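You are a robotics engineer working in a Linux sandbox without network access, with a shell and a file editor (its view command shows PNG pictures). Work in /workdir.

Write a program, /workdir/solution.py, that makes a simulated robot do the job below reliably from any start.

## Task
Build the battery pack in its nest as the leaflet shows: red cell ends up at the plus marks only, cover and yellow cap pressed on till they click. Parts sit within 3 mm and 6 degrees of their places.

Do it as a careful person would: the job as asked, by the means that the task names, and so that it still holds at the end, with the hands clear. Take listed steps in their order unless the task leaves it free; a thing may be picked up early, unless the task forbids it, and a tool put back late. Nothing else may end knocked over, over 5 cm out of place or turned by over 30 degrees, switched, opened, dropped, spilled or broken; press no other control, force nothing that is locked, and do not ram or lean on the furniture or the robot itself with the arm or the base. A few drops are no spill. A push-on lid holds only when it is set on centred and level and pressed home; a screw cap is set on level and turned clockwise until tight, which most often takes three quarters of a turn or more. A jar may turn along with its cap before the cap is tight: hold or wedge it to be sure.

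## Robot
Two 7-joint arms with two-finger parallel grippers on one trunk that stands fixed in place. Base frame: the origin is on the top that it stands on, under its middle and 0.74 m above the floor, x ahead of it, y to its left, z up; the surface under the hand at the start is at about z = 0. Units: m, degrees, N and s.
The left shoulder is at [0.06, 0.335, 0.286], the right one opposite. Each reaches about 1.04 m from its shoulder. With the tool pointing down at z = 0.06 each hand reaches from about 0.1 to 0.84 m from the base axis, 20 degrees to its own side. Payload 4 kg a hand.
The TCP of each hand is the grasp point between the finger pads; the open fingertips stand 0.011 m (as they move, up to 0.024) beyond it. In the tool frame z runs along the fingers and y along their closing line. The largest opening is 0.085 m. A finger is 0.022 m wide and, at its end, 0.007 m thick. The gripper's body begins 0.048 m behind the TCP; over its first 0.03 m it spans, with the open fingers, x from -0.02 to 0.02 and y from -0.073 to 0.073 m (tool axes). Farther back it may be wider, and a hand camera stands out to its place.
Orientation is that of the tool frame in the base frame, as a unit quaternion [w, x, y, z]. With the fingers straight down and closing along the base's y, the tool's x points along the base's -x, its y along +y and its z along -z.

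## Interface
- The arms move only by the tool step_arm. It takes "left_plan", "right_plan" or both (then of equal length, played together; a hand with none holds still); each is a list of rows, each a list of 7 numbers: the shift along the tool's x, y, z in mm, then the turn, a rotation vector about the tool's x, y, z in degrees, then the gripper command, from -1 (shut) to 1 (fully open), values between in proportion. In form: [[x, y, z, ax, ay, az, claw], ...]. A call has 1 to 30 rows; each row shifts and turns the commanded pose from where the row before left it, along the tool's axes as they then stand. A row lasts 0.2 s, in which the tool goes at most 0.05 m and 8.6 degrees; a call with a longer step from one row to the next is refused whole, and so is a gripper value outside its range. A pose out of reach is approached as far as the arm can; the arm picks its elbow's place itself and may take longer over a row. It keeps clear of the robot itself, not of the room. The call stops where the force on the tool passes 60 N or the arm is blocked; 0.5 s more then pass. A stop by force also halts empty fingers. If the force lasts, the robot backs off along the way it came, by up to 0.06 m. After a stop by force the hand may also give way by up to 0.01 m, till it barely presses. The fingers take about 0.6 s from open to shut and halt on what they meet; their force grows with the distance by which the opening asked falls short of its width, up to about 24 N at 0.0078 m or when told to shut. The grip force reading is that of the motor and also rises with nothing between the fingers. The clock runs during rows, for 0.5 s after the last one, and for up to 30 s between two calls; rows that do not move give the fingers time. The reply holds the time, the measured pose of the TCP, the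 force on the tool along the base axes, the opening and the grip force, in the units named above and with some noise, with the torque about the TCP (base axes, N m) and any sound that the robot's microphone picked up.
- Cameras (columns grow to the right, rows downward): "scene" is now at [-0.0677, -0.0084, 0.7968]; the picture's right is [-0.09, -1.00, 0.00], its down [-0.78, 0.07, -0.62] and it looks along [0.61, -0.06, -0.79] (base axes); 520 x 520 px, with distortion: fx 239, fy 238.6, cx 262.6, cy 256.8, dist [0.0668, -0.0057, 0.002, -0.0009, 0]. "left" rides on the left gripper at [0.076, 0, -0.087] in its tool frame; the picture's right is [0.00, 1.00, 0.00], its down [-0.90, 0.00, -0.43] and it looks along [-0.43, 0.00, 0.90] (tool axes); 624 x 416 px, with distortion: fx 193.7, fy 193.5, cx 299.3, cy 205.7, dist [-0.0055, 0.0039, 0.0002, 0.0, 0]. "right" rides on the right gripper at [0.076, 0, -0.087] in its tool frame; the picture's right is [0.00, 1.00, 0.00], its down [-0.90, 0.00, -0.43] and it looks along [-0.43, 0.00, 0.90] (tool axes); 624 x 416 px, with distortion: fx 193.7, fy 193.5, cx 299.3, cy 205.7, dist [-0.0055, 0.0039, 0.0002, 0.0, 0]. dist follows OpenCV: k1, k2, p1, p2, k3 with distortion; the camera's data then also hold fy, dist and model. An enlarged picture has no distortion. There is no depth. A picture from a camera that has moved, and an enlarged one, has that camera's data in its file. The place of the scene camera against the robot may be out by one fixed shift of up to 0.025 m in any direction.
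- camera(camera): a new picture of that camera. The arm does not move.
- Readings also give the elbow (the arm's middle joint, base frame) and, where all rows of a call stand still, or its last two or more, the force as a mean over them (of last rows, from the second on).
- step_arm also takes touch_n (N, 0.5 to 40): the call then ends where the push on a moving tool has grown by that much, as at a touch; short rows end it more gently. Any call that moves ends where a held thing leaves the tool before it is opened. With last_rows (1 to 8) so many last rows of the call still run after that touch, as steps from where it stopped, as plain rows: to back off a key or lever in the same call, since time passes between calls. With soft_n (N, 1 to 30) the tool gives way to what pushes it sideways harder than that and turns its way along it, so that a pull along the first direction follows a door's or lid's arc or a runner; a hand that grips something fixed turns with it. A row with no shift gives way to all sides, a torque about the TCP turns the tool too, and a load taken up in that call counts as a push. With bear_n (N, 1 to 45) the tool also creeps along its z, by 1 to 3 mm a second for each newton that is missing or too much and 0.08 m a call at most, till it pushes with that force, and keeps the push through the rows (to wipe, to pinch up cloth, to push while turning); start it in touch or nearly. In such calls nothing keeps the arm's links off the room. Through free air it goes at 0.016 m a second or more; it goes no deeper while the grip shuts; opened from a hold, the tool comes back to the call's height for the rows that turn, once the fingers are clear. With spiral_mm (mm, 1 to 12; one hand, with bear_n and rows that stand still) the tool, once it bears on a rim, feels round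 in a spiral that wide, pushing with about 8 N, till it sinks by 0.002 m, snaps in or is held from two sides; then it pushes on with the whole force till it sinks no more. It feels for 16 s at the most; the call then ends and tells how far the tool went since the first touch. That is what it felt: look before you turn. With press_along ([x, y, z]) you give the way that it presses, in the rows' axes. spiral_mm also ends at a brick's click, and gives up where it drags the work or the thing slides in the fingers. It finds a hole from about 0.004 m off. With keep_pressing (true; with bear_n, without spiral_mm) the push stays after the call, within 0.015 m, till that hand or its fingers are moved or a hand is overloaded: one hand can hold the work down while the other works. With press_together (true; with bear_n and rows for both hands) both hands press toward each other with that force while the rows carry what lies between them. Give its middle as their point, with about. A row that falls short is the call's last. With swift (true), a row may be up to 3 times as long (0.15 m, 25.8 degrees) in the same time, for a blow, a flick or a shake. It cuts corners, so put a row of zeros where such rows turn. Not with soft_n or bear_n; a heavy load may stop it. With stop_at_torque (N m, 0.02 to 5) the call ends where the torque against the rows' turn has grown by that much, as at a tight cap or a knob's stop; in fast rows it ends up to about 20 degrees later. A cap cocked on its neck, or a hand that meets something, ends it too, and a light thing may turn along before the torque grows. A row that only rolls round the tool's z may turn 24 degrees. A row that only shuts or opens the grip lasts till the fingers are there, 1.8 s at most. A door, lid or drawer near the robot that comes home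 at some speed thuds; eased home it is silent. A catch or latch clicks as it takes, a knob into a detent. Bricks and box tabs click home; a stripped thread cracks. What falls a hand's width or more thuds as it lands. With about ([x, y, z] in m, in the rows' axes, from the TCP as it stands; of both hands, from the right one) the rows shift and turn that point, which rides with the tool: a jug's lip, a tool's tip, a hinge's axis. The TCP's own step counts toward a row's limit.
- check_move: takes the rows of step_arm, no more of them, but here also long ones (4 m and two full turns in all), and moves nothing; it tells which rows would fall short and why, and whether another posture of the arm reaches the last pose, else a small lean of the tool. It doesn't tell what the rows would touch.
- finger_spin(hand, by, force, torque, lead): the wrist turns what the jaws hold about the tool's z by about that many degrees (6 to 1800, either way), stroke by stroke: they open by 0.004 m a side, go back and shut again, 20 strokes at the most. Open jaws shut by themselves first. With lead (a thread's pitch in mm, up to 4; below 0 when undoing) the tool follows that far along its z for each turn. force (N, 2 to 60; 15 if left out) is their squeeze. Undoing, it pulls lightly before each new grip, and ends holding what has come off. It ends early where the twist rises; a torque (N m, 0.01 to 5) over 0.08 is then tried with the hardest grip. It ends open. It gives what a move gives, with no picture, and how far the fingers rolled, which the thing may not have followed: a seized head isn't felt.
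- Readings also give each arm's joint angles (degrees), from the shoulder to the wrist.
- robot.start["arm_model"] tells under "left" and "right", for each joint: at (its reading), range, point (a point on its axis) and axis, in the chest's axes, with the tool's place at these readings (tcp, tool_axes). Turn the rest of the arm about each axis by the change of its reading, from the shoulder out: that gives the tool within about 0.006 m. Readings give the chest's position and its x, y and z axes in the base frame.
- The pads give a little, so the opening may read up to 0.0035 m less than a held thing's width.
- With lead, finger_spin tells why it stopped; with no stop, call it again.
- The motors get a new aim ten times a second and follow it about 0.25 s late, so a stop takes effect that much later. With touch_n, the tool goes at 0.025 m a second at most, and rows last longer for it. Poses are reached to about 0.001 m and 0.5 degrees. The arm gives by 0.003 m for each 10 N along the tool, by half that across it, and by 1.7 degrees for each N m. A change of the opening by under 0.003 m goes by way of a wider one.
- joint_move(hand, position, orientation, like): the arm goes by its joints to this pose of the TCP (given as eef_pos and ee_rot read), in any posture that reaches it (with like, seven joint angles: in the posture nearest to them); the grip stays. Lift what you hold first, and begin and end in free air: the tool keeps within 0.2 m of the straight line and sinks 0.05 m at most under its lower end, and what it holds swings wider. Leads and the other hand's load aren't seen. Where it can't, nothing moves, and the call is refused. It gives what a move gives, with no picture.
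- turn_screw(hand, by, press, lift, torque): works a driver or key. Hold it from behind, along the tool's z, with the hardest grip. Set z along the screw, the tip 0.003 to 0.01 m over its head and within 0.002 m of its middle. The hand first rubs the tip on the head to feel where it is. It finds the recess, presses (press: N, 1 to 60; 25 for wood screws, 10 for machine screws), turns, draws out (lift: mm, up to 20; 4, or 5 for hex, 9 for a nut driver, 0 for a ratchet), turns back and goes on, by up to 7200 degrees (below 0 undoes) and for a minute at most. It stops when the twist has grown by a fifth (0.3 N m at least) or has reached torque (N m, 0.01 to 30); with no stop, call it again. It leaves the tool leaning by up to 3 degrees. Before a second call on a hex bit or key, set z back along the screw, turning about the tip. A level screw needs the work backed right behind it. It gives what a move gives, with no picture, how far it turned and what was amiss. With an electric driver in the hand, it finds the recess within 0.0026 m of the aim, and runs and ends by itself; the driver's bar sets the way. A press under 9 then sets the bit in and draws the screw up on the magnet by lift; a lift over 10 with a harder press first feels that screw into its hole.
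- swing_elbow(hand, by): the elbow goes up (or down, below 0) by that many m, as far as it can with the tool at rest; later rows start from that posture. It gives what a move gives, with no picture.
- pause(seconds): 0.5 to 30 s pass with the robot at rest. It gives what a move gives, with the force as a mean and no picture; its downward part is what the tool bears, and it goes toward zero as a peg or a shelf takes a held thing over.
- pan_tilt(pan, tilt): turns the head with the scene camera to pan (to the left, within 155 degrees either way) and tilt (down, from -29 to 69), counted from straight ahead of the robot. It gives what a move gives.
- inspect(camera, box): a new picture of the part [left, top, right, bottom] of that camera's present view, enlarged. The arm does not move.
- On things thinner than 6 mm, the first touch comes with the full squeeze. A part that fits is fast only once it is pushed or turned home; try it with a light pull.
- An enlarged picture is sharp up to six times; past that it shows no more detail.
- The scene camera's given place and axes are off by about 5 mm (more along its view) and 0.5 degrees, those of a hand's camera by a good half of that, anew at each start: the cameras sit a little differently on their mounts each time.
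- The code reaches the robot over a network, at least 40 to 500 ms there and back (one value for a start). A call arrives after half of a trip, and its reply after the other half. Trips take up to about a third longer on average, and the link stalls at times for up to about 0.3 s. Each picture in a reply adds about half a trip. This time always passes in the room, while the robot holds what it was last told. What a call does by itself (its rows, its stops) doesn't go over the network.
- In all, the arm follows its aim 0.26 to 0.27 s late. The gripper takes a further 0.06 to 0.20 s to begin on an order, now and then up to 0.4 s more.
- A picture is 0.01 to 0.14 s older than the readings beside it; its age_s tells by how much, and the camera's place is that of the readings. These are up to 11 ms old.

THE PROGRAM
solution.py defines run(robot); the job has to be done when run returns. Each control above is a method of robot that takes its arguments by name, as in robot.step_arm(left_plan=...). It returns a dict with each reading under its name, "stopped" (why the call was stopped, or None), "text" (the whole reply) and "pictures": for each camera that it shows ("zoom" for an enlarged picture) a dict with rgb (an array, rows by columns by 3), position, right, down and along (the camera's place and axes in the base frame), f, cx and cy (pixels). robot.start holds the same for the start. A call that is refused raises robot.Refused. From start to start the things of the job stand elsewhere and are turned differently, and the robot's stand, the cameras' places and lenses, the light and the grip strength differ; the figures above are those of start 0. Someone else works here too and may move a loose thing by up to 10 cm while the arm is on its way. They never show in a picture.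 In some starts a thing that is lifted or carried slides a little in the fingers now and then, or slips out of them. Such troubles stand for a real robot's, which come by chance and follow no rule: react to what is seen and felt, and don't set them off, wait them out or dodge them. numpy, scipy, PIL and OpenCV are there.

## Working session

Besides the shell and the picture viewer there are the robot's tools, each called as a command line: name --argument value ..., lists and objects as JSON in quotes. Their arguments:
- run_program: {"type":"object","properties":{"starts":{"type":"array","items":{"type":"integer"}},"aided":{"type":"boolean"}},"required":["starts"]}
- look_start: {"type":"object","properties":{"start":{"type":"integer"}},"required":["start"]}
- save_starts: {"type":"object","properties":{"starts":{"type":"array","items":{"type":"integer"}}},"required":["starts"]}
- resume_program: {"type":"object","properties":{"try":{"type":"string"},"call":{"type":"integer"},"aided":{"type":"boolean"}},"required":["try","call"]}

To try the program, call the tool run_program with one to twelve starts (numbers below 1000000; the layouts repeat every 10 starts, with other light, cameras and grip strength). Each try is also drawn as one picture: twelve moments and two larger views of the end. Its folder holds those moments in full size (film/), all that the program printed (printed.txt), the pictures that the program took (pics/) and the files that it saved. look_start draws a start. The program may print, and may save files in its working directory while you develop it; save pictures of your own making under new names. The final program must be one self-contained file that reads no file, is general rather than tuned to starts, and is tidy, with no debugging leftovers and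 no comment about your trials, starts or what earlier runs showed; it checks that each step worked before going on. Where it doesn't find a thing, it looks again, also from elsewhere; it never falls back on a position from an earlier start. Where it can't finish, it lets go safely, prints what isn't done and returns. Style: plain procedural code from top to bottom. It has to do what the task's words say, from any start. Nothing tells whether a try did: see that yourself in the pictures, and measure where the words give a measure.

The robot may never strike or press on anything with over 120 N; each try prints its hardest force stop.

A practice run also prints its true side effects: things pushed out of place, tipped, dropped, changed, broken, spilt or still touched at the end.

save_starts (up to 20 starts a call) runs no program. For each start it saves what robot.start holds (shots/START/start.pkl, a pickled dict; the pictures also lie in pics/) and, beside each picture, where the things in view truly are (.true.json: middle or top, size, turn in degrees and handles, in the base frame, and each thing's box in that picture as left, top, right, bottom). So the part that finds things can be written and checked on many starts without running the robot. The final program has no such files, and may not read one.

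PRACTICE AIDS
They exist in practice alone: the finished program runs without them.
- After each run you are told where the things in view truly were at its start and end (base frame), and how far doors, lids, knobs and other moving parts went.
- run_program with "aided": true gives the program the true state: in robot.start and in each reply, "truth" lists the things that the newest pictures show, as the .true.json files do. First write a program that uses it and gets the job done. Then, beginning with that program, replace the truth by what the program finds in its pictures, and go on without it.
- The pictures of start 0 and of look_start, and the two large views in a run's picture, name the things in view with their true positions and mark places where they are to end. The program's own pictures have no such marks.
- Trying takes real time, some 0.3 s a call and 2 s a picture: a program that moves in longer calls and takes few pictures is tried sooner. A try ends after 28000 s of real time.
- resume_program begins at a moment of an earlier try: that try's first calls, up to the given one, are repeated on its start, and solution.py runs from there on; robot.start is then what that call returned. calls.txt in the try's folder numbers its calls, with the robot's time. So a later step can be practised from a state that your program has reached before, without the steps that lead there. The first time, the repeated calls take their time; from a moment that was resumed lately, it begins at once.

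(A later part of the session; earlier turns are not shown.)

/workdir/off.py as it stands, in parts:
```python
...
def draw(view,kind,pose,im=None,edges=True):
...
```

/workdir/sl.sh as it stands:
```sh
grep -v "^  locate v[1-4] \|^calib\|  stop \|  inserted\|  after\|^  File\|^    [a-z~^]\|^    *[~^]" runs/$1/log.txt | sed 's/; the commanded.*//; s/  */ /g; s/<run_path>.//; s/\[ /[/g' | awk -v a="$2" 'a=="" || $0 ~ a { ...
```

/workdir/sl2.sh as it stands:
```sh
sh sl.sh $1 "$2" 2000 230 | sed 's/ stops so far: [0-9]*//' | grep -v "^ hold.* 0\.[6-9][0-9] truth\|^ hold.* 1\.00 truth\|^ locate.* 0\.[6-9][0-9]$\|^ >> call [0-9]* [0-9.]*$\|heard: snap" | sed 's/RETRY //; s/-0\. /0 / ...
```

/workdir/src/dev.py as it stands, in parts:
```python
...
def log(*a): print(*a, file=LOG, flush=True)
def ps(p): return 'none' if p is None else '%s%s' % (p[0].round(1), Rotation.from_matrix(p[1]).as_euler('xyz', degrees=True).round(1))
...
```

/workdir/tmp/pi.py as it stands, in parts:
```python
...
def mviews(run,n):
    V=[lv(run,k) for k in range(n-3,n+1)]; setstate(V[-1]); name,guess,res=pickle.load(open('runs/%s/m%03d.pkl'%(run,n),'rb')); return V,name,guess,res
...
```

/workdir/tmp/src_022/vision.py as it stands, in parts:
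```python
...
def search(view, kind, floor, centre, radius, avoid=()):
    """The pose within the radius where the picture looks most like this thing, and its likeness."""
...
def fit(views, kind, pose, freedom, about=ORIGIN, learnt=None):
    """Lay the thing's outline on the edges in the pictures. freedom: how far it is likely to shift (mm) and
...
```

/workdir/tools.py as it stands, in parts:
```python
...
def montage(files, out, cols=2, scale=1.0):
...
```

```bash
cd /workdir && sh sl2.sh 022_start53 "^narrow plate call" 26 | cut -c1-190; echo ==58;  sh sl2.sh 022_start58 "^cell 3 call" 70 | grep -v "^ picked\|go_home" | cut -c1-190 | head -36
```

```text
narrow plate call 211 t 447.4
 locate v51 narrow plate [560.1 81.6 4 ][0 0 98.4] 1.00
 picked left psi 188 grip [0 0 30.3] held [-0.4 0 30.7] w 1.4 f 18.8 lean 0
 INJECT drop narrow plate f 0.67 row 6 13
 Trouble: the narrow plate has left the fingers call 222
 locate v54 narrow plate none 0.00
 hunt v55 narrow plate [541.1 15.7 25.3][-94.5 2.8 -18.5] 0.72
 measure v59 narrow plate [541.1 15.7 25.3][-94.5 2.8 -18.5] -> [529.5 12.2 -1.5][-0.4 -17.2 67.6] tilt 17 share 0.53 truth narrow bus plate [-0.6 0 -2.2] tilt 119 yaw 67.0
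 picked left psi 158 grip [0 0 30.3] held [-0.8 0 32.2] w 1.1 f 18.2 lean 0
 measure v67 narrow plate [425.4 -92.9 77.2][0 0 90.1] -> [426.7 -105.1 81.4][0 0 -89.9] tilt 0 share 0.86 truth narrow bus plate [-0.7 0.1 -14.4] tilt 178 yaw 90.0
 Trouble: the narrow plate does not sit right call 262
 measure v72 narrow plate [426.6 -105.1 81.4][0 0 90] -> [426.6 -105.1 81.4][0 0 90] tilt 0 share 0.92 truth narrow bus plate [-0.6 0.1 -14.4] tilt 178 yaw 90.0
 locate v73 narrow plate [426.5 -105 81.4][0 0 90] 0.59
 Trouble: the fingers did not close on the narrow plate call 278
 measure v78 narrow plate [426.4 -105.4 81.4][0 0 89.9] -> [426.7 -105.1 81.2][0 0 90] tilt 0 share 0.91 truth narrow bus plate [-0.7 0.1 -14.2] tilt 178 yaw 90.0
 locate v79 narrow plate [426.7 -105.2 81.2][0 0 89.9] 0.41
 Trouble: the fingers did not close on the narrow plate call 296
 measure v84 narrow plate [426.3 -105 81.2][0 0 90.1] -> [426.5 -104.9 81.4][0 0 -89.9] tilt 0 share 0.91 truth narrow bus plate [-0.5 -0.1 -14.4] tilt 178 yaw 90.0
 Trouble: the fingers did not close on the narrow plate call 313
 locate v86 narrow plate [426.7 -104.7 81.4][0 0 90] 0.57
 measure v90 narrow plate [426.7 -104.7 81.4][0 0 90] -> [426.6 -104.9 81.5][0 0 90.1] tilt 0 share 0.90 truth narrow bus plate [-0.6 -0.1 -14.5] tilt 178 yaw 90.0
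 locate v91 narrow plate [426.6 -104.8 81.5][0 0 90.2] 0.58
 Trouble: the fingers did not close on the narrow plate call 330
 locate v92 narrow plate none 0.00
 hunt v93 narrow plate [426.3 -104.3 85.5][168.2 -4.6 91.5] 0.62
 measure v97 narrow plate [426.3 -104.3 85.5][168.2 -4.6 91.5] -> [426.6 -105 81.3][0 0 90.1] tilt 0 share 0.91 truth narrow bus plate [-0.6 0 -14.3] tilt 178 yaw 90.0
==58
cell 3 call 76 t 154.4
 INJECT drop cell 3 f 0.82 row 10 16
 Trouble: the cell 3 has left the fingers call 83
 locate v25 plus cell none 0.00
 hunt v26 plus cell [425.3 -165 7.7][-73.6 2.9 -176.9] 0.83
 measure v30 cell 3 [425.3 -165 7.7][-73.6 2.9 -176.9] -> [426 -163.7 9.3][0 -89.8 88.1] tilt 90 share 0.89 truth pack cell [0 0.2 -0.4] tilt 90 yaw 178.0
 hold v34 [0 -0.4 3.5] [0 -0.4 0.1] 1.00 SLID truth-est [-0.4 0.1 -0.9] tilt 90
 set_down [552 -51.5 9 ][90 -90 0] got [0.4 0.5 1.1]
 measure v39 cell 3 [556.4 -51.2 10.7][-178.6 -89.3 -91.7] -> [556.7 -51 9.7][180 -89.8 -90.3] tilt 90 share 0.92 truth pack cell [-0.5 -0.5 -0.6] tilt 90 yaw 0.0
 set_down [552 -84 0][0 0 -45] got [0.4 -0.2 0.4]
 locate v43 plus cell [552.5 -81.8 0 ][0 0 0] 1.00
 measure v47 cell 3 [552.5 -81.8 0 ][0 0 0] -> [552.1 -82.3 0 ][0 0 46.3] tilt 0 share 1.00 truth pack cell [-0.1 0.3 0.5] tilt 0 yaw -62.0
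 locate v48 plus cell [552.1 -82.4 0 ][0 0 0] 1.00
cell 9 call 165 t 356.4
cell 5 call 178 t 383.0
 >> call 184 394.9 stopped in row 5 (right hand): the held thing left the tool
 Trouble: the cell 5 could not be lifted call 184
 measure v59 cell 5 [462.4 -384 6 ][0 0 0] -> [462.3 -384.1 4 ][0 0 165.9] tilt 0 share 0.40 truth pack cell [-0.3 0.1 2.5] tilt 0 yaw 90.0
 hunt v60 plus cell [462.7 -259.3 77.7][176.3 1.9 -132.4] 0.22
 hunt v64 plus cell [462.3 -388.4 26.3][-25.3 16.8 22.9] 0.32
 measure v68 cell 5 [462.3 -388.4 26.3][-25.3 16.8 22.9] -> [462.3 -384.2 4 ][0 0 26.2] tilt 0 share 0.43 truth pack cell [-0.3 0.2 2.5] tilt 0 yaw 90.0
 hunt v64 plus cell [461.3 -257.1 77.8][179.6 -1.4 -62.9] 0.21
 hunt v74 plus cell [508.1 -299.4 83.7][177.1 0 -15.8] 0.21
 measure v78 cell 5 [508.1 -299.4 83.7][177.1 0 -15.8] -> [461.9 -257.6 87 ][180 -0.4 -9.3] tilt 180 share 0.84 truth pack cell [-0.1 -0.3 -15.5] tilt 180 yaw 90.0
 set_down [475.5 -524 9 ][180 -90 0] got [-0.5 0 0.5]
 measure v85 cell 5 [484.9 -523.4 8.7][9.4 -89.6 170.2] -> [491 -523.1 9.2][0 -90 179.6] tilt 90 share 0.94 truth pack cell [0.5 0.4 -0.3] tilt 90 yaw 90.0
 hold v88 [0.8 -1.5 -0.1] [0.8 0.4 1 ] 0.99 SLID truth-est [0.7 0.5 -2.1] tilt 1
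 set_down [508 -524 0][0 0 180] got [1 -0.2 2.1]
 locate v89 plus cell [509.1 -524.5 0 ][0 0 0] 1.00
 measure v93 cell 5 [509.1 -524.5 0 ][0 0 0] -> [508.9 -524.5 0 ][0 0 2.1] tilt 0 share 1.00 truth pack cell [0.1 0.5 0.5] tilt 0 yaw 67.0
 locate v94 plus cell [509.2 -524.9 0 ][0 0 0] 1.00
 >> call 293 657.4 stopped in row 5 (right hand): the held thing left the tool
 Trouble: the cell 5 could not be lifted call 293
 locate v95 plus cell [509.6 -524.2 0 ][0 0 0] 1.00
 measure v99 cell 5 [509.6 -524.2 0 ][0 0 0] -> [509.6 -523.9 0 ][0 0 0.8] tilt 0 share 1.00 truth pack cell [-0.6 -0.1 0.5] tilt 0 yaw 67.0
 locate v100 plus cell [509.6 -524 0 ][0 0 0] 1.00
```

```bash
cd /workdir && echo ==56; sh sl2.sh 022_start56 "" 200 | grep -v "^ picked\|go_home\|^cell . call" | cut -c1-190 | awk '/^ hold/{h++; if(h>2) next} !/^ hold/{h=0} {print}' | head -60
```

```text
==56
MODE build
shell call 28 t 78.0
 INJECT drop shell f 0.31 row 1 9
 Trouble: the shell has left the fingers call 38
 measure v20 shell [382.8 -95.9 0 ][0 0 89.5] -> [383 -95.8 0 ][0 0 -90.5] tilt 0 share 0.60 truth pack shell [0 -0.2 0 ] tilt 0 yaw 90.0
 measure v29 shell [425.1 50 8 ][0 0 90] -> [426.2 50.5 10.8][0 0 90] tilt 0 share 0.50 truth pack shell [-1.2 0.5 -2.8] tilt 0 yaw 90.0
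 Trouble: the shell does not sit right call 76
 locate v30 shell [425.5 47.8 10.8][0 0 90.1] 0.47
 measure v34 shell [425.5 47.8 10.8][0 0 90.1] -> [426.1 50.6 11 ][0 0 -90] tilt 0 share 0.49 truth pack shell [-1.1 0.4 -3 ] tilt 0 yaw 90.0
 locate v35 shell [425.5 48.5 11 ][0 0 90.1] 0.43
 hold v42 [-1.1 0 -0.5] [0 -3.3 -0.1] 0.74 SLID truth-est [0.1 2.4 -3.7] tilt 3
 Trouble: the shell does not go in call 208
 set_down [420 620 0][0 0 -135] got [-0.1 -0.8 2.9]
 measure v59 shell [419.7 618.8 0 ][0 0 44.7] -> [419.4 618.8 0 ][0 0 44.7] tilt 0 share 0.51 truth pack shell [-0.4 0.2 0 ] tilt 0 yaw -135.0
cell 10 call 316 t 684.1
 INJECT drop cell 10 f 0.86 row 12 18
 Trouble: the cell 10 has left the fingers call 323
 locate v80 plus cell none 0.00
 hunt v81 plus cell [542.3 -34.1 8.7][25 -60.8 30.3] 0.62
 measure v85 cell 10 [542.3 -34.1 8.7][25 -60.8 30.3] -> [505.1 -71.8 9.8][-180 -89.8 46.1] tilt 90 share 0.93 truth pack cell [0.3 0.3 -0.7] tilt 90 yaw -44.0
 set_down [552 4 0][0 0 90] got [-0.3 0.3 0.3]
 locate v88 plus cell [551.5 4.7 0 ][0 0 0] 1.00
 measure v92 cell 10 [551.5 4.7 0 ][0 0 0] -> [551.8 4.7 0 ][0 0 -120.5] tilt 0 share 0.93 truth pack cell [0.2 0.3 0.5] tilt 0 yaw 96.0
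 locate v93 plus cell [551.5 4.5 0 ][0 0 0] 1.00
frame call 433 t 961.8
 hold v110 [0 0 -0] [0.1 -0.1 0.1] 0.56 truth-est [0.5 0.7 -0.6] tilt 0
narrow plate call 449 t 993.8
 locate v112 narrow plate [482.6 255.9 4 ][0 0 78.4] 1.00
other wide plate call 469 t 1031.5
wide plate call 485 t 1061.7
board call 501 t 1091.8
spring call 517 t 1122.6
 INJECT drop spring f 0.74 row 11 18
 Trouble: the spring has left the fingers call 527
 locate v132 spring [524.9 443.1 4 ][0 0 0] 0.07
 hunt v133 spring [435.6 161.3 4.4][22.1 -29 -136.4] 0.57
 measure v137 spring [435.6 161.3 4.4][22.1 -29 -136.4] -> [438.5 165 3.2][0 -43.6 22.6] tilt 44 share 0.38 truth pack cell [2.3 -70.5 35.4] tilt 0 yaw 141.0
 Trouble: the fingers did not close on the spring call 552
 measure v146 spring [439 165.3 2.9][-29.4 -35.2 50.3] -> [435.1 164.3 0 ][0 0 -133.3] tilt 0 share 0.37 truth pack cell [1.9 -71.3 37 ] tilt 0 yaw 141.0
 locate v147 spring [435.1 162.1 0 ][0 0 0] 0.33
 locate v148 spring [436.1 161.2 0 ][0 0 0] 0.28
 hold v150 [0.6 -0.2 5.8] [0.1 3.1 -0.1] 0.66 SLID truth-est [-0.1 -11.3 -36.8] tilt 0
button call 605 t 1311.6
 Trouble: the button does not go in call 701
 set_down [552 136 0][0 0 180] got [0 0.1 0.1]
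 measure v177 button [552.1 136 0 ][0 0 0.1] -> [552.3 135.9 0 ][0 0 0] tilt 0 share 0.89 truth pack cell [-114.3 -42.9 34 ] tilt 0 yaw 141.0
 Trouble: the button does not go in call 801
 set_down [552 136 0][0 0 180] got [1.1 -0.6 -0.3]
 measure v199 button [552.5 135.2 0 ][0 0 180] -> [552.8 135.2 0 ][0 0 -180] tilt 0 share 0.86 truth pack cell [-114.8 -42.2 34 ] tilt 0 yaw 141.0
 Trouble: the button does not go in call 910
 set_down [552 136 0][0 0 180] got [-0.8 -0.3 -0.6]
 measure v221 button [550.8 135.3 0 ][0 0 -0.1] -> [551 135.3 0 ][0 0 -0.1] tilt 0 share 0.88 truth pack cell [-113 -42.3 34 ] tilt 0 yaw 141.0
 hold v226 [0 0 2.1] [0.1 0 -0.1] 0.81 SLID truth-est [1.5 -12.1 -28.4] tilt 0
 Trouble: the button does not go in call 1021
 set_down [552 136 0][0 0 180] got [0.7 0.7 0.2]
 measure v245 button [552.7 136.4 0 ][0 0 0] -> [552.7 136.4 0 ][0 0 0.2] tilt 0 share 0.85 truth pack cell [-114.7 -43.4 34 ] tilt 0 yaw 141.0
cover call 1058 t 2110.5
cap call 1074 t 2148.8
END 1098 2198.5 real 5133
```

```bash
cd /workdir && python - <<'E'
import glob,re
for f in sorted(glob.glob('runs/01[89]_*/log.txt')+glob.glob('runs/02[02]_*/log.txt')):
    part='';inj=False;out=[];sl=[];n=0
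    for l in open(f):
        m=re.match(r'(\w[\w ]*) call \d+ t ',l)
        if m: part=m[1]
        if 'picked' in l: inj=False; n+=1
        if 'INJECT' in l: inj=True
        if not inj and 'Trouble' in l and re.search('left the|could not be lifted',l):
            out.append(part+':'+('lift' if 'lifted' in l else 'row'+re.search(r'row (\d+)',l)[1] if 'row' in l else 'later')); inj=True
        m=re.match(r'  hold v\d+ \[(.*?)\].*SLID',l)
        if m and abs(float(m[1].split()[2]))>2.4: sl.append(part[:6]+':'+m[1].split()[2])
    if out or sl: print(f[5:16],n,'OUT',out,'SLID',' '.join(sl[:7]))
E
python -c "
exec(open('tmp/pi.py').read())
V,name,g,r=mviews('022_start56',29)
ims=[draw(v,'shell',g) for v in [lv('022_start56',25)]+V[:3]]
montage(ims,'tmp/m.png',2,1.0)
print([fit([v],'shell',g,(3,3,0,0,0,3))[1] for v in [lv('022_start56',25)]+V], ps(fit([lv('022_start56',25)],'shell',g,(3,3,0,0,0,3))[0]))"
```

```text
018_start21 20 OUT [] SLID cell 9:-5.1 cell 9:-7.3 cell 9:-8.1
018_start26 5 OUT [] SLID cell 9:-6.6 cell 9:3.1 cell 9:-2.5 cell 9:-5.4 cell 9:-4.1 cell 9:6.8
019_start13 20 OUT [] SLID cell 1:8.2 cell 3:9.9
019_start22 16 OUT [] SLID wide p:-2.9 wide p:2.9 wide p:3.2
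019_start25 19 OUT [] SLID frame:5.4 cover:8.5 cover:14.4 cover:16. cover:6. cover:7. cover:8.7
019_start28 1 OUT ['shell:row14'] SLID 
019_start29 21 OUT [] SLID wide p:-3. wide p:-3.3 wide p:-3.1 wide p:3.5
019_start30 20 OUT [] SLID other :4.3
019_start32 20 OUT [] SLID wide p:-2.9 wide p:-4.3 wide p:4.2 spring:3.7
019_start35 20 OUT [] SLID spring:4.4
019_start36 18 OUT ['frame:lift'] SLID cell 3:7.5 spring:3. spring:6.
019_start38 21 OUT ['cell 5:lift', 'cell 10:lift', 'cover:row8'] SLID 
020_start40 14 OUT [] SLID cell 2:3.6
020_start41 26 OUT ['cell 4:row5'] SLID 
020_start43 3 OUT ['cell 1:later'] SLID 
022_start47 19 OUT ['shell:lift', 'shell:row7', 'cell 2:lift', 'cell 2:row27'] SLID cell 2:-3.3
022_start50 19 OUT [] SLID cell 8:-2.7 cell 8:-3.
022_start51 17 OUT ['cell 3:row8', 'cell 3:lift', 'cell 3:lift'] SLID 
022_start55 21 OUT [] SLID cap:3.6
022_start56 30 OUT [] SLID spring:5.8
022_start58 23 OUT ['cell 5:lift', 'cell 5:lift'] SLID cell 3:3.5 cell 2:-4.4
022_start59 23 OUT ['frame:lift', 'frame:row8', 'cap:row9'] SLID 
[np.float64(0.40836653386454186), np.float64(0.3901098901098901), np.float64(0.5636856368563685), np.float64(0.5493230174081238), np.float64(0.5277044854881267)] [425.4  49.8   8. ] [ 0.   0.  89.9]
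```

View /workdir/tmp/m.png

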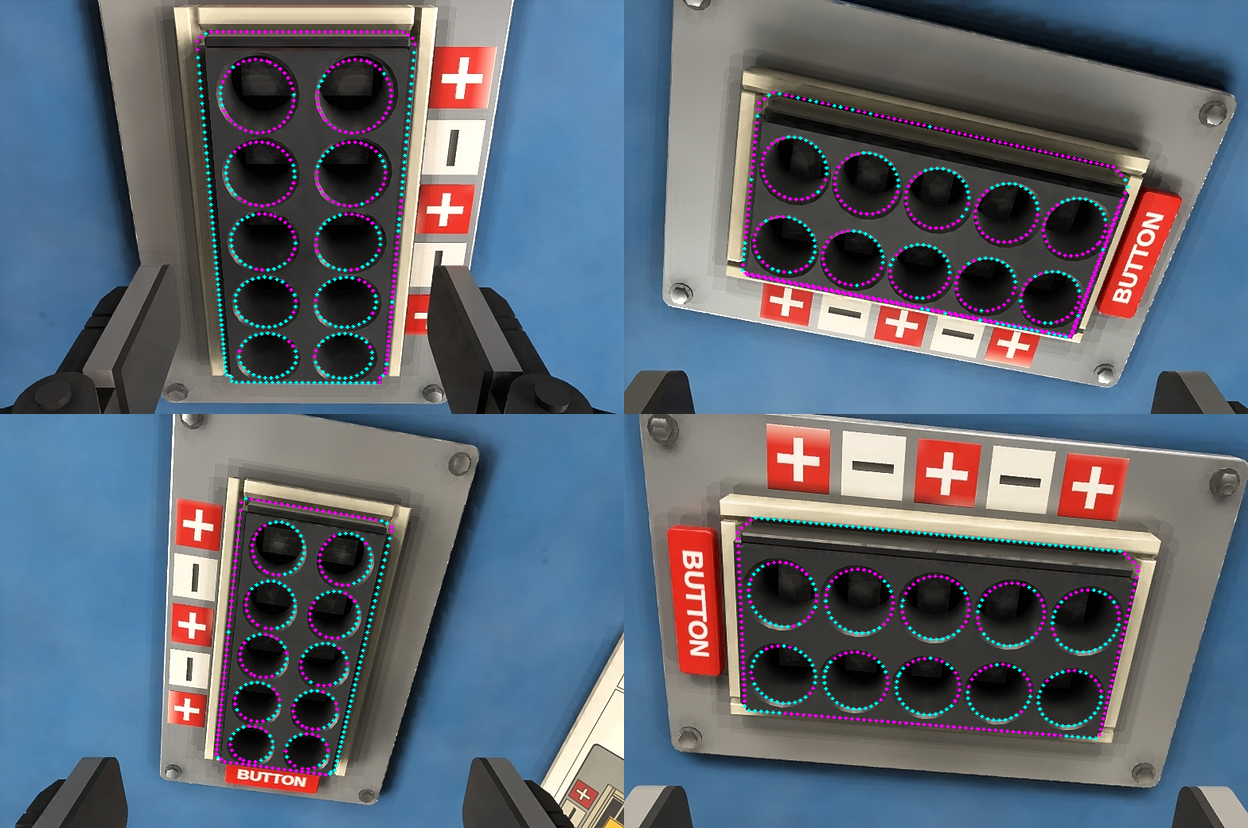

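```bash
cd /workdir && wc -l src/*.py && cat src/motion.py && cat tmp/ed.py mk.sh mki.sh
```

```text
   75 src/dev.py
   59 src/dev0.py
   45 src/inject.py
  703 src/main.py
  192 src/motion.py
   12 src/t1.py
   16 src/t2.py
   26 src/t3.py
   22 src/t4.py
   30 src/t5.py
  556 src/vision.py
 1736 total
"""Builds the battery pack in its nest, in the order of the leaflet. Lengths are in mm, angles in degrees."""
from itertools import chain, product

import cv2
import numpy as np
from scipy import ndimage
from scipy.optimize import least_squares
from scipy.spatial import ConvexHull
from scipy.spatial.transform import Rotation

HANDS = ('left', 'right')
SIDE = {'left': 1, 'right': -1}
DOWN = np.diag([-1.0, 1.0, -1.0])
UP = np.array([0.0, 0.0, 1.0])
SHOULDER = np.array([60.0, 335.0, 286.0])
UPPER_ARM, FOREARM, HAND_LENGTH = 421.0, 314.5, 309.5

now = {}        # the latest readings
sounds = []     # what has been heard
aim = {}        # hand -> commanded position and orientation
jaws = {}       # hand -> commanded opening
lens = {}       # hand -> its camera's place, axes and lens as given at the start
mount = {}      # hand -> correction of that camera's place and turn
gains = {}      # hand -> colour balance of that camera
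where = {}      # thing -> its pose, while it stands outside the pack
built = {}      # thing -> its pose in the pack
kinds = {}      # thing -> its kind
pack = {}       # pose of the nest and height of what has been built in it
bench = {}      # the table's extent, its bare places and the corners of what is fixed on it


class Trouble(Exception):
    """A step did not work."""


# ---------------------------------------------------------------- moving

def turn(axis, degrees):
    return Rotation.from_euler(axis, degrees, degrees=True).as_matrix()


def upright(yaw):
    return turn('z', yaw) @ DOWN


def wrist_of(hand, tool):
    """The wrist as seen from the shoulder."""
    return tool[0] - HAND_LENGTH * tool[1][:, 2] - SHOULDER * [1, SIDE[hand], 1]


def heading(hand, tool):
    """The tool's yaw, counted within the range of the wrist, and how far that is from the middle of the range."""
    x, y, _ = wrist_of(hand, tool)
    middle = 180 + np.degrees(np.arctan2(y, x))
    twist = wrap(np.degrees(np.arctan2(-tool[1][0, 1], tool[1][1, 1])) - middle)
    return middle + twist, twist


def strain(hand, tool):
    """A cost that grows steeply where a pose nears the limits of the elbow or the wrist, or leans so that it draws
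    the elbow in toward the leaflet."""
    wrist = wrist_of(hand, tool)
    span = np.linalg.norm(wrist)
    along = wrist / span
    across = UP - along * along[2]
    ahead = (UPPER_ARM ** 2 - FOREARM ** 2 + span ** 2) / (2 * span)
    forearm = wrist - ahead * along - np.sqrt(max(UPPER_ARM ** 2 - ahead ** 2, 0)) * across / np.linalg.norm(across)
    bend = np.degrees(np.arccos(forearm @ tool[1][:, 2] / np.linalg.norm(forearm)))
    twist = abs(heading(hand, tool)[1])
    inward = SIDE[hand] * (wrist[0] * tool[1][1, 2] - wrist[1] * tool[1][0, 2]) / np.hypot(*wrist[:2])
    return (twist / 100 + 3 * max(0, 256 - span, span - 712) + 6 * (max(0, bend - 110) + max(0, twist - 155))
            + 400 * max(0, inward - 0.35))


def tcp(hand):
    w, x, y, z = now[hand + '_ee_rot']
    return np.array(now[hand + '_eef_pos']) * 1000, Rotation.from_quat([x, y, z, w]).as_matrix()


def opening(hand):
    return now[hand + '_gripper_width'] * 1000


def force(hand):
    return np.array(now[hand + '_wrist_force'])


def tip_length(width):
    """How far the fingertips stand beyond the TCP at this opening."""
    return np.sqrt(57.5 ** 2 - (width / 2 - 5.5) ** 2) - 33.0


def angle_between(a, b):
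    return np.degrees(Rotation.from_matrix(a.T @ b).magnitude())


def note(reply):
    now.update(reply)
    sounds.append(reply.get('heard') or '')


def move(robot, hand, targets, width=None, step=30.0, rest=2, **options):
    """Go through the poses on straight lines. Returns why the arm stopped, or None."""
    if width is not None:
        jaws[hand] = width
    claw = float(np.clip(jaws[hand] / 42.6 - 1, -1, 1))
    p, R = aim[hand]
    rows = []
    for goal, goal_R in targets:
        p0, R0 = p, R
        spin = Rotation.from_matrix(R0.T @ goal_R).as_rotvec()
        n = int(max(1, np.ceil(np.linalg.norm(goal - p0) / step), np.ceil(np.degrees(np.linalg.norm(spin)) / 8)))
        for k in range(1, n + 1):
            shift = np.round(R.T @ (p0 + (goal - p0) * k / n - p), 1)
            left_to_turn = R.T @ R0 @ Rotation.from_rotvec(spin * k / n).as_matrix()
            twist = np.round(Rotation.from_matrix(left_to_turn).as_rotvec(degrees=True), 1)
            rows.append([*map(float, shift), *map(float, twist), claw])
            p, R = p + R @ shift, R @ Rotation.from_rotvec(twist, degrees=True).as_matrix()
    rows += [[0.0] * 6 + [claw]] * rest
    for first in range(0, len(rows), 30):
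        note(robot.step_arm(**{hand + '_plan': rows[first:first + 30]}, **options))
        if now['stopped']:
            aim[hand] = tcp(hand)
            return now['stopped']
    at, at_R = tcp(hand)
    if rest and np.linalg.norm(force(hand)) < 2.5:
        astray = np.linalg.norm(at - p) > 4 or angle_between(at_R, R) > 2
        share = 1.0 if astray else 0.15
        p = p + share * (at - p)
        R = R @ Rotation.from_rotvec(share * Rotation.from_matrix(R.T @ at_R).as_rotvec()).as_matrix()
    aim[hand] = p, R
    return None


def settle(robot, hand, p, R):
    """Take out the error that friction in the joints has left, sideways above all."""
    for _ in range(3):
        at, at_R = tcp(hand)
        if np.hypot(*(p - at)[:2]) < 0.4 and abs(p[2] - at[2]) < 1.2 and angle_between(at_R, R) < 0.5:
            return None
        stopped = move(robot, hand, [(aim[hand][0] + 0.8 * (p - at), R @ at_R.T @ aim[hand][1])])
        if stopped:
            return stopped
    return None


def course(hand, start, end):
    """Poses in small steps from one to the other. A leaning tool is set upright before it swings round."""
    keys = []
    for p, R in (start, end):
        yaw = heading(hand, (p, R))[0]
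        keys.append(np.r_[p, yaw, Rotation.from_matrix(upright(yaw).T @ R).as_rotvec(degrees=True)])
    if abs(keys[1][3] - keys[0][3]) > 30 and max(np.linalg.norm(key[4:]) for key in keys) > 20:
        keys[1:1] = [np.r_[key[:4], 0, 0, 0] for key in keys]
    steps = [np.linspace(a, b, int(max(np.linalg.norm((b - a)[:3]) / 29, np.linalg.norm((b - a)[3:]) / 7.7)) + 2)[1:]
             for a, b in zip(keys, keys[1:])]
    return [(key[:3], upright(key[3]) @ Rotation.from_rotvec(key[4:], degrees=True).as_matrix()) for key in np.vstack(steps)]


def go_home(robot, hand):
    """Take the arm by its joints to its plain posture, high over its own side of the table."""
    y = SIDE[hand] * np.clip(SIDE[hand] * tcp(hand)[0][1], 240, 440)
    note(robot.joint_move(hand=hand, position=[0.42, float(y) / 1000, 0.33], orientation=[0, 1, 0, 0], like=[0, 20, 0, 90, 0, 70, 0]))
    aim[hand] = tcp(hand)


def travel(robot, hand, p, R, height, width=None, slack=6):
    """Rise to the height, cross over and come down to the pose. An arm that has wound itself up goes home first."""
    _, _, upper_roll, _, fore_roll, bend, _ = now[hand + '_joint angles']
    wound = max(abs(upper_roll), abs(fore_roll)) > 70 or bend < 10 or aim[hand][1][2, 2] > -0.8
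    if wound and (angle_between(aim[hand][1], R) > 20 or np.linalg.norm(aim[hand][0] - p) > 150):
        rise(robot, hand, 250 - aim[hand][0][2])
        go_home(robot, hand)
    p0, R0 = aim[hand]
    height = max(height, p[2])
    start, end = (np.r_[p0[:2], max(height, p0[2])], R0), (np.r_[p[:2], height], R)
    way = [start] * int(start[0][2] > p0[2] + 1) + course(hand, start, end) + [(p, R)] * int(height > p[2])
    stopped = move(robot, hand, way, width)
    if stopped:
        raise Trouble(stopped)
    if np.linalg.norm(tcp(hand)[0] - p) > slack:
        raise Trouble('the %s hand fell short of its goal' % hand)


def rise(robot, hand, by):
    p, R = aim[hand]
    return move(robot, hand, [(p + max(by, 0) * UP, R)], step=10)


def set_jaws(robot, hand, width):
    move(robot, hand, [], width=width, rest=3)
    return opening(hand)
import re
def sub(path, old, new, n=1):
    s=open(path).read(); assert s.count(old)>=1, old[:60]; assert n!=1 or s.count(old)==1, ('many',old[:60]); open(path,'w').write(s.replace(old,new))
def func(path, name, new):
    s=open(path).read(); m=re.search(r'^def %s\(.*?(?=^\n\n|\Z)'%name, s, re.S|re.M); assert m, name
    open(path,'w').write(s[:m.start()]+new.strip('\n')+'\n'+s[m.end():])
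M,V,A='src/motion.py','src/vision.py','src/main.py'
cat src/motion.py src/vision.py src/main.py src/dev.py > solution.py; python -m py_compile solution.py
(cat src/motion.py src/vision.py src/main.py src/dev.py; echo "$1"; cat src/inject.py) > solution.py; python -m py_compile solution.py
```

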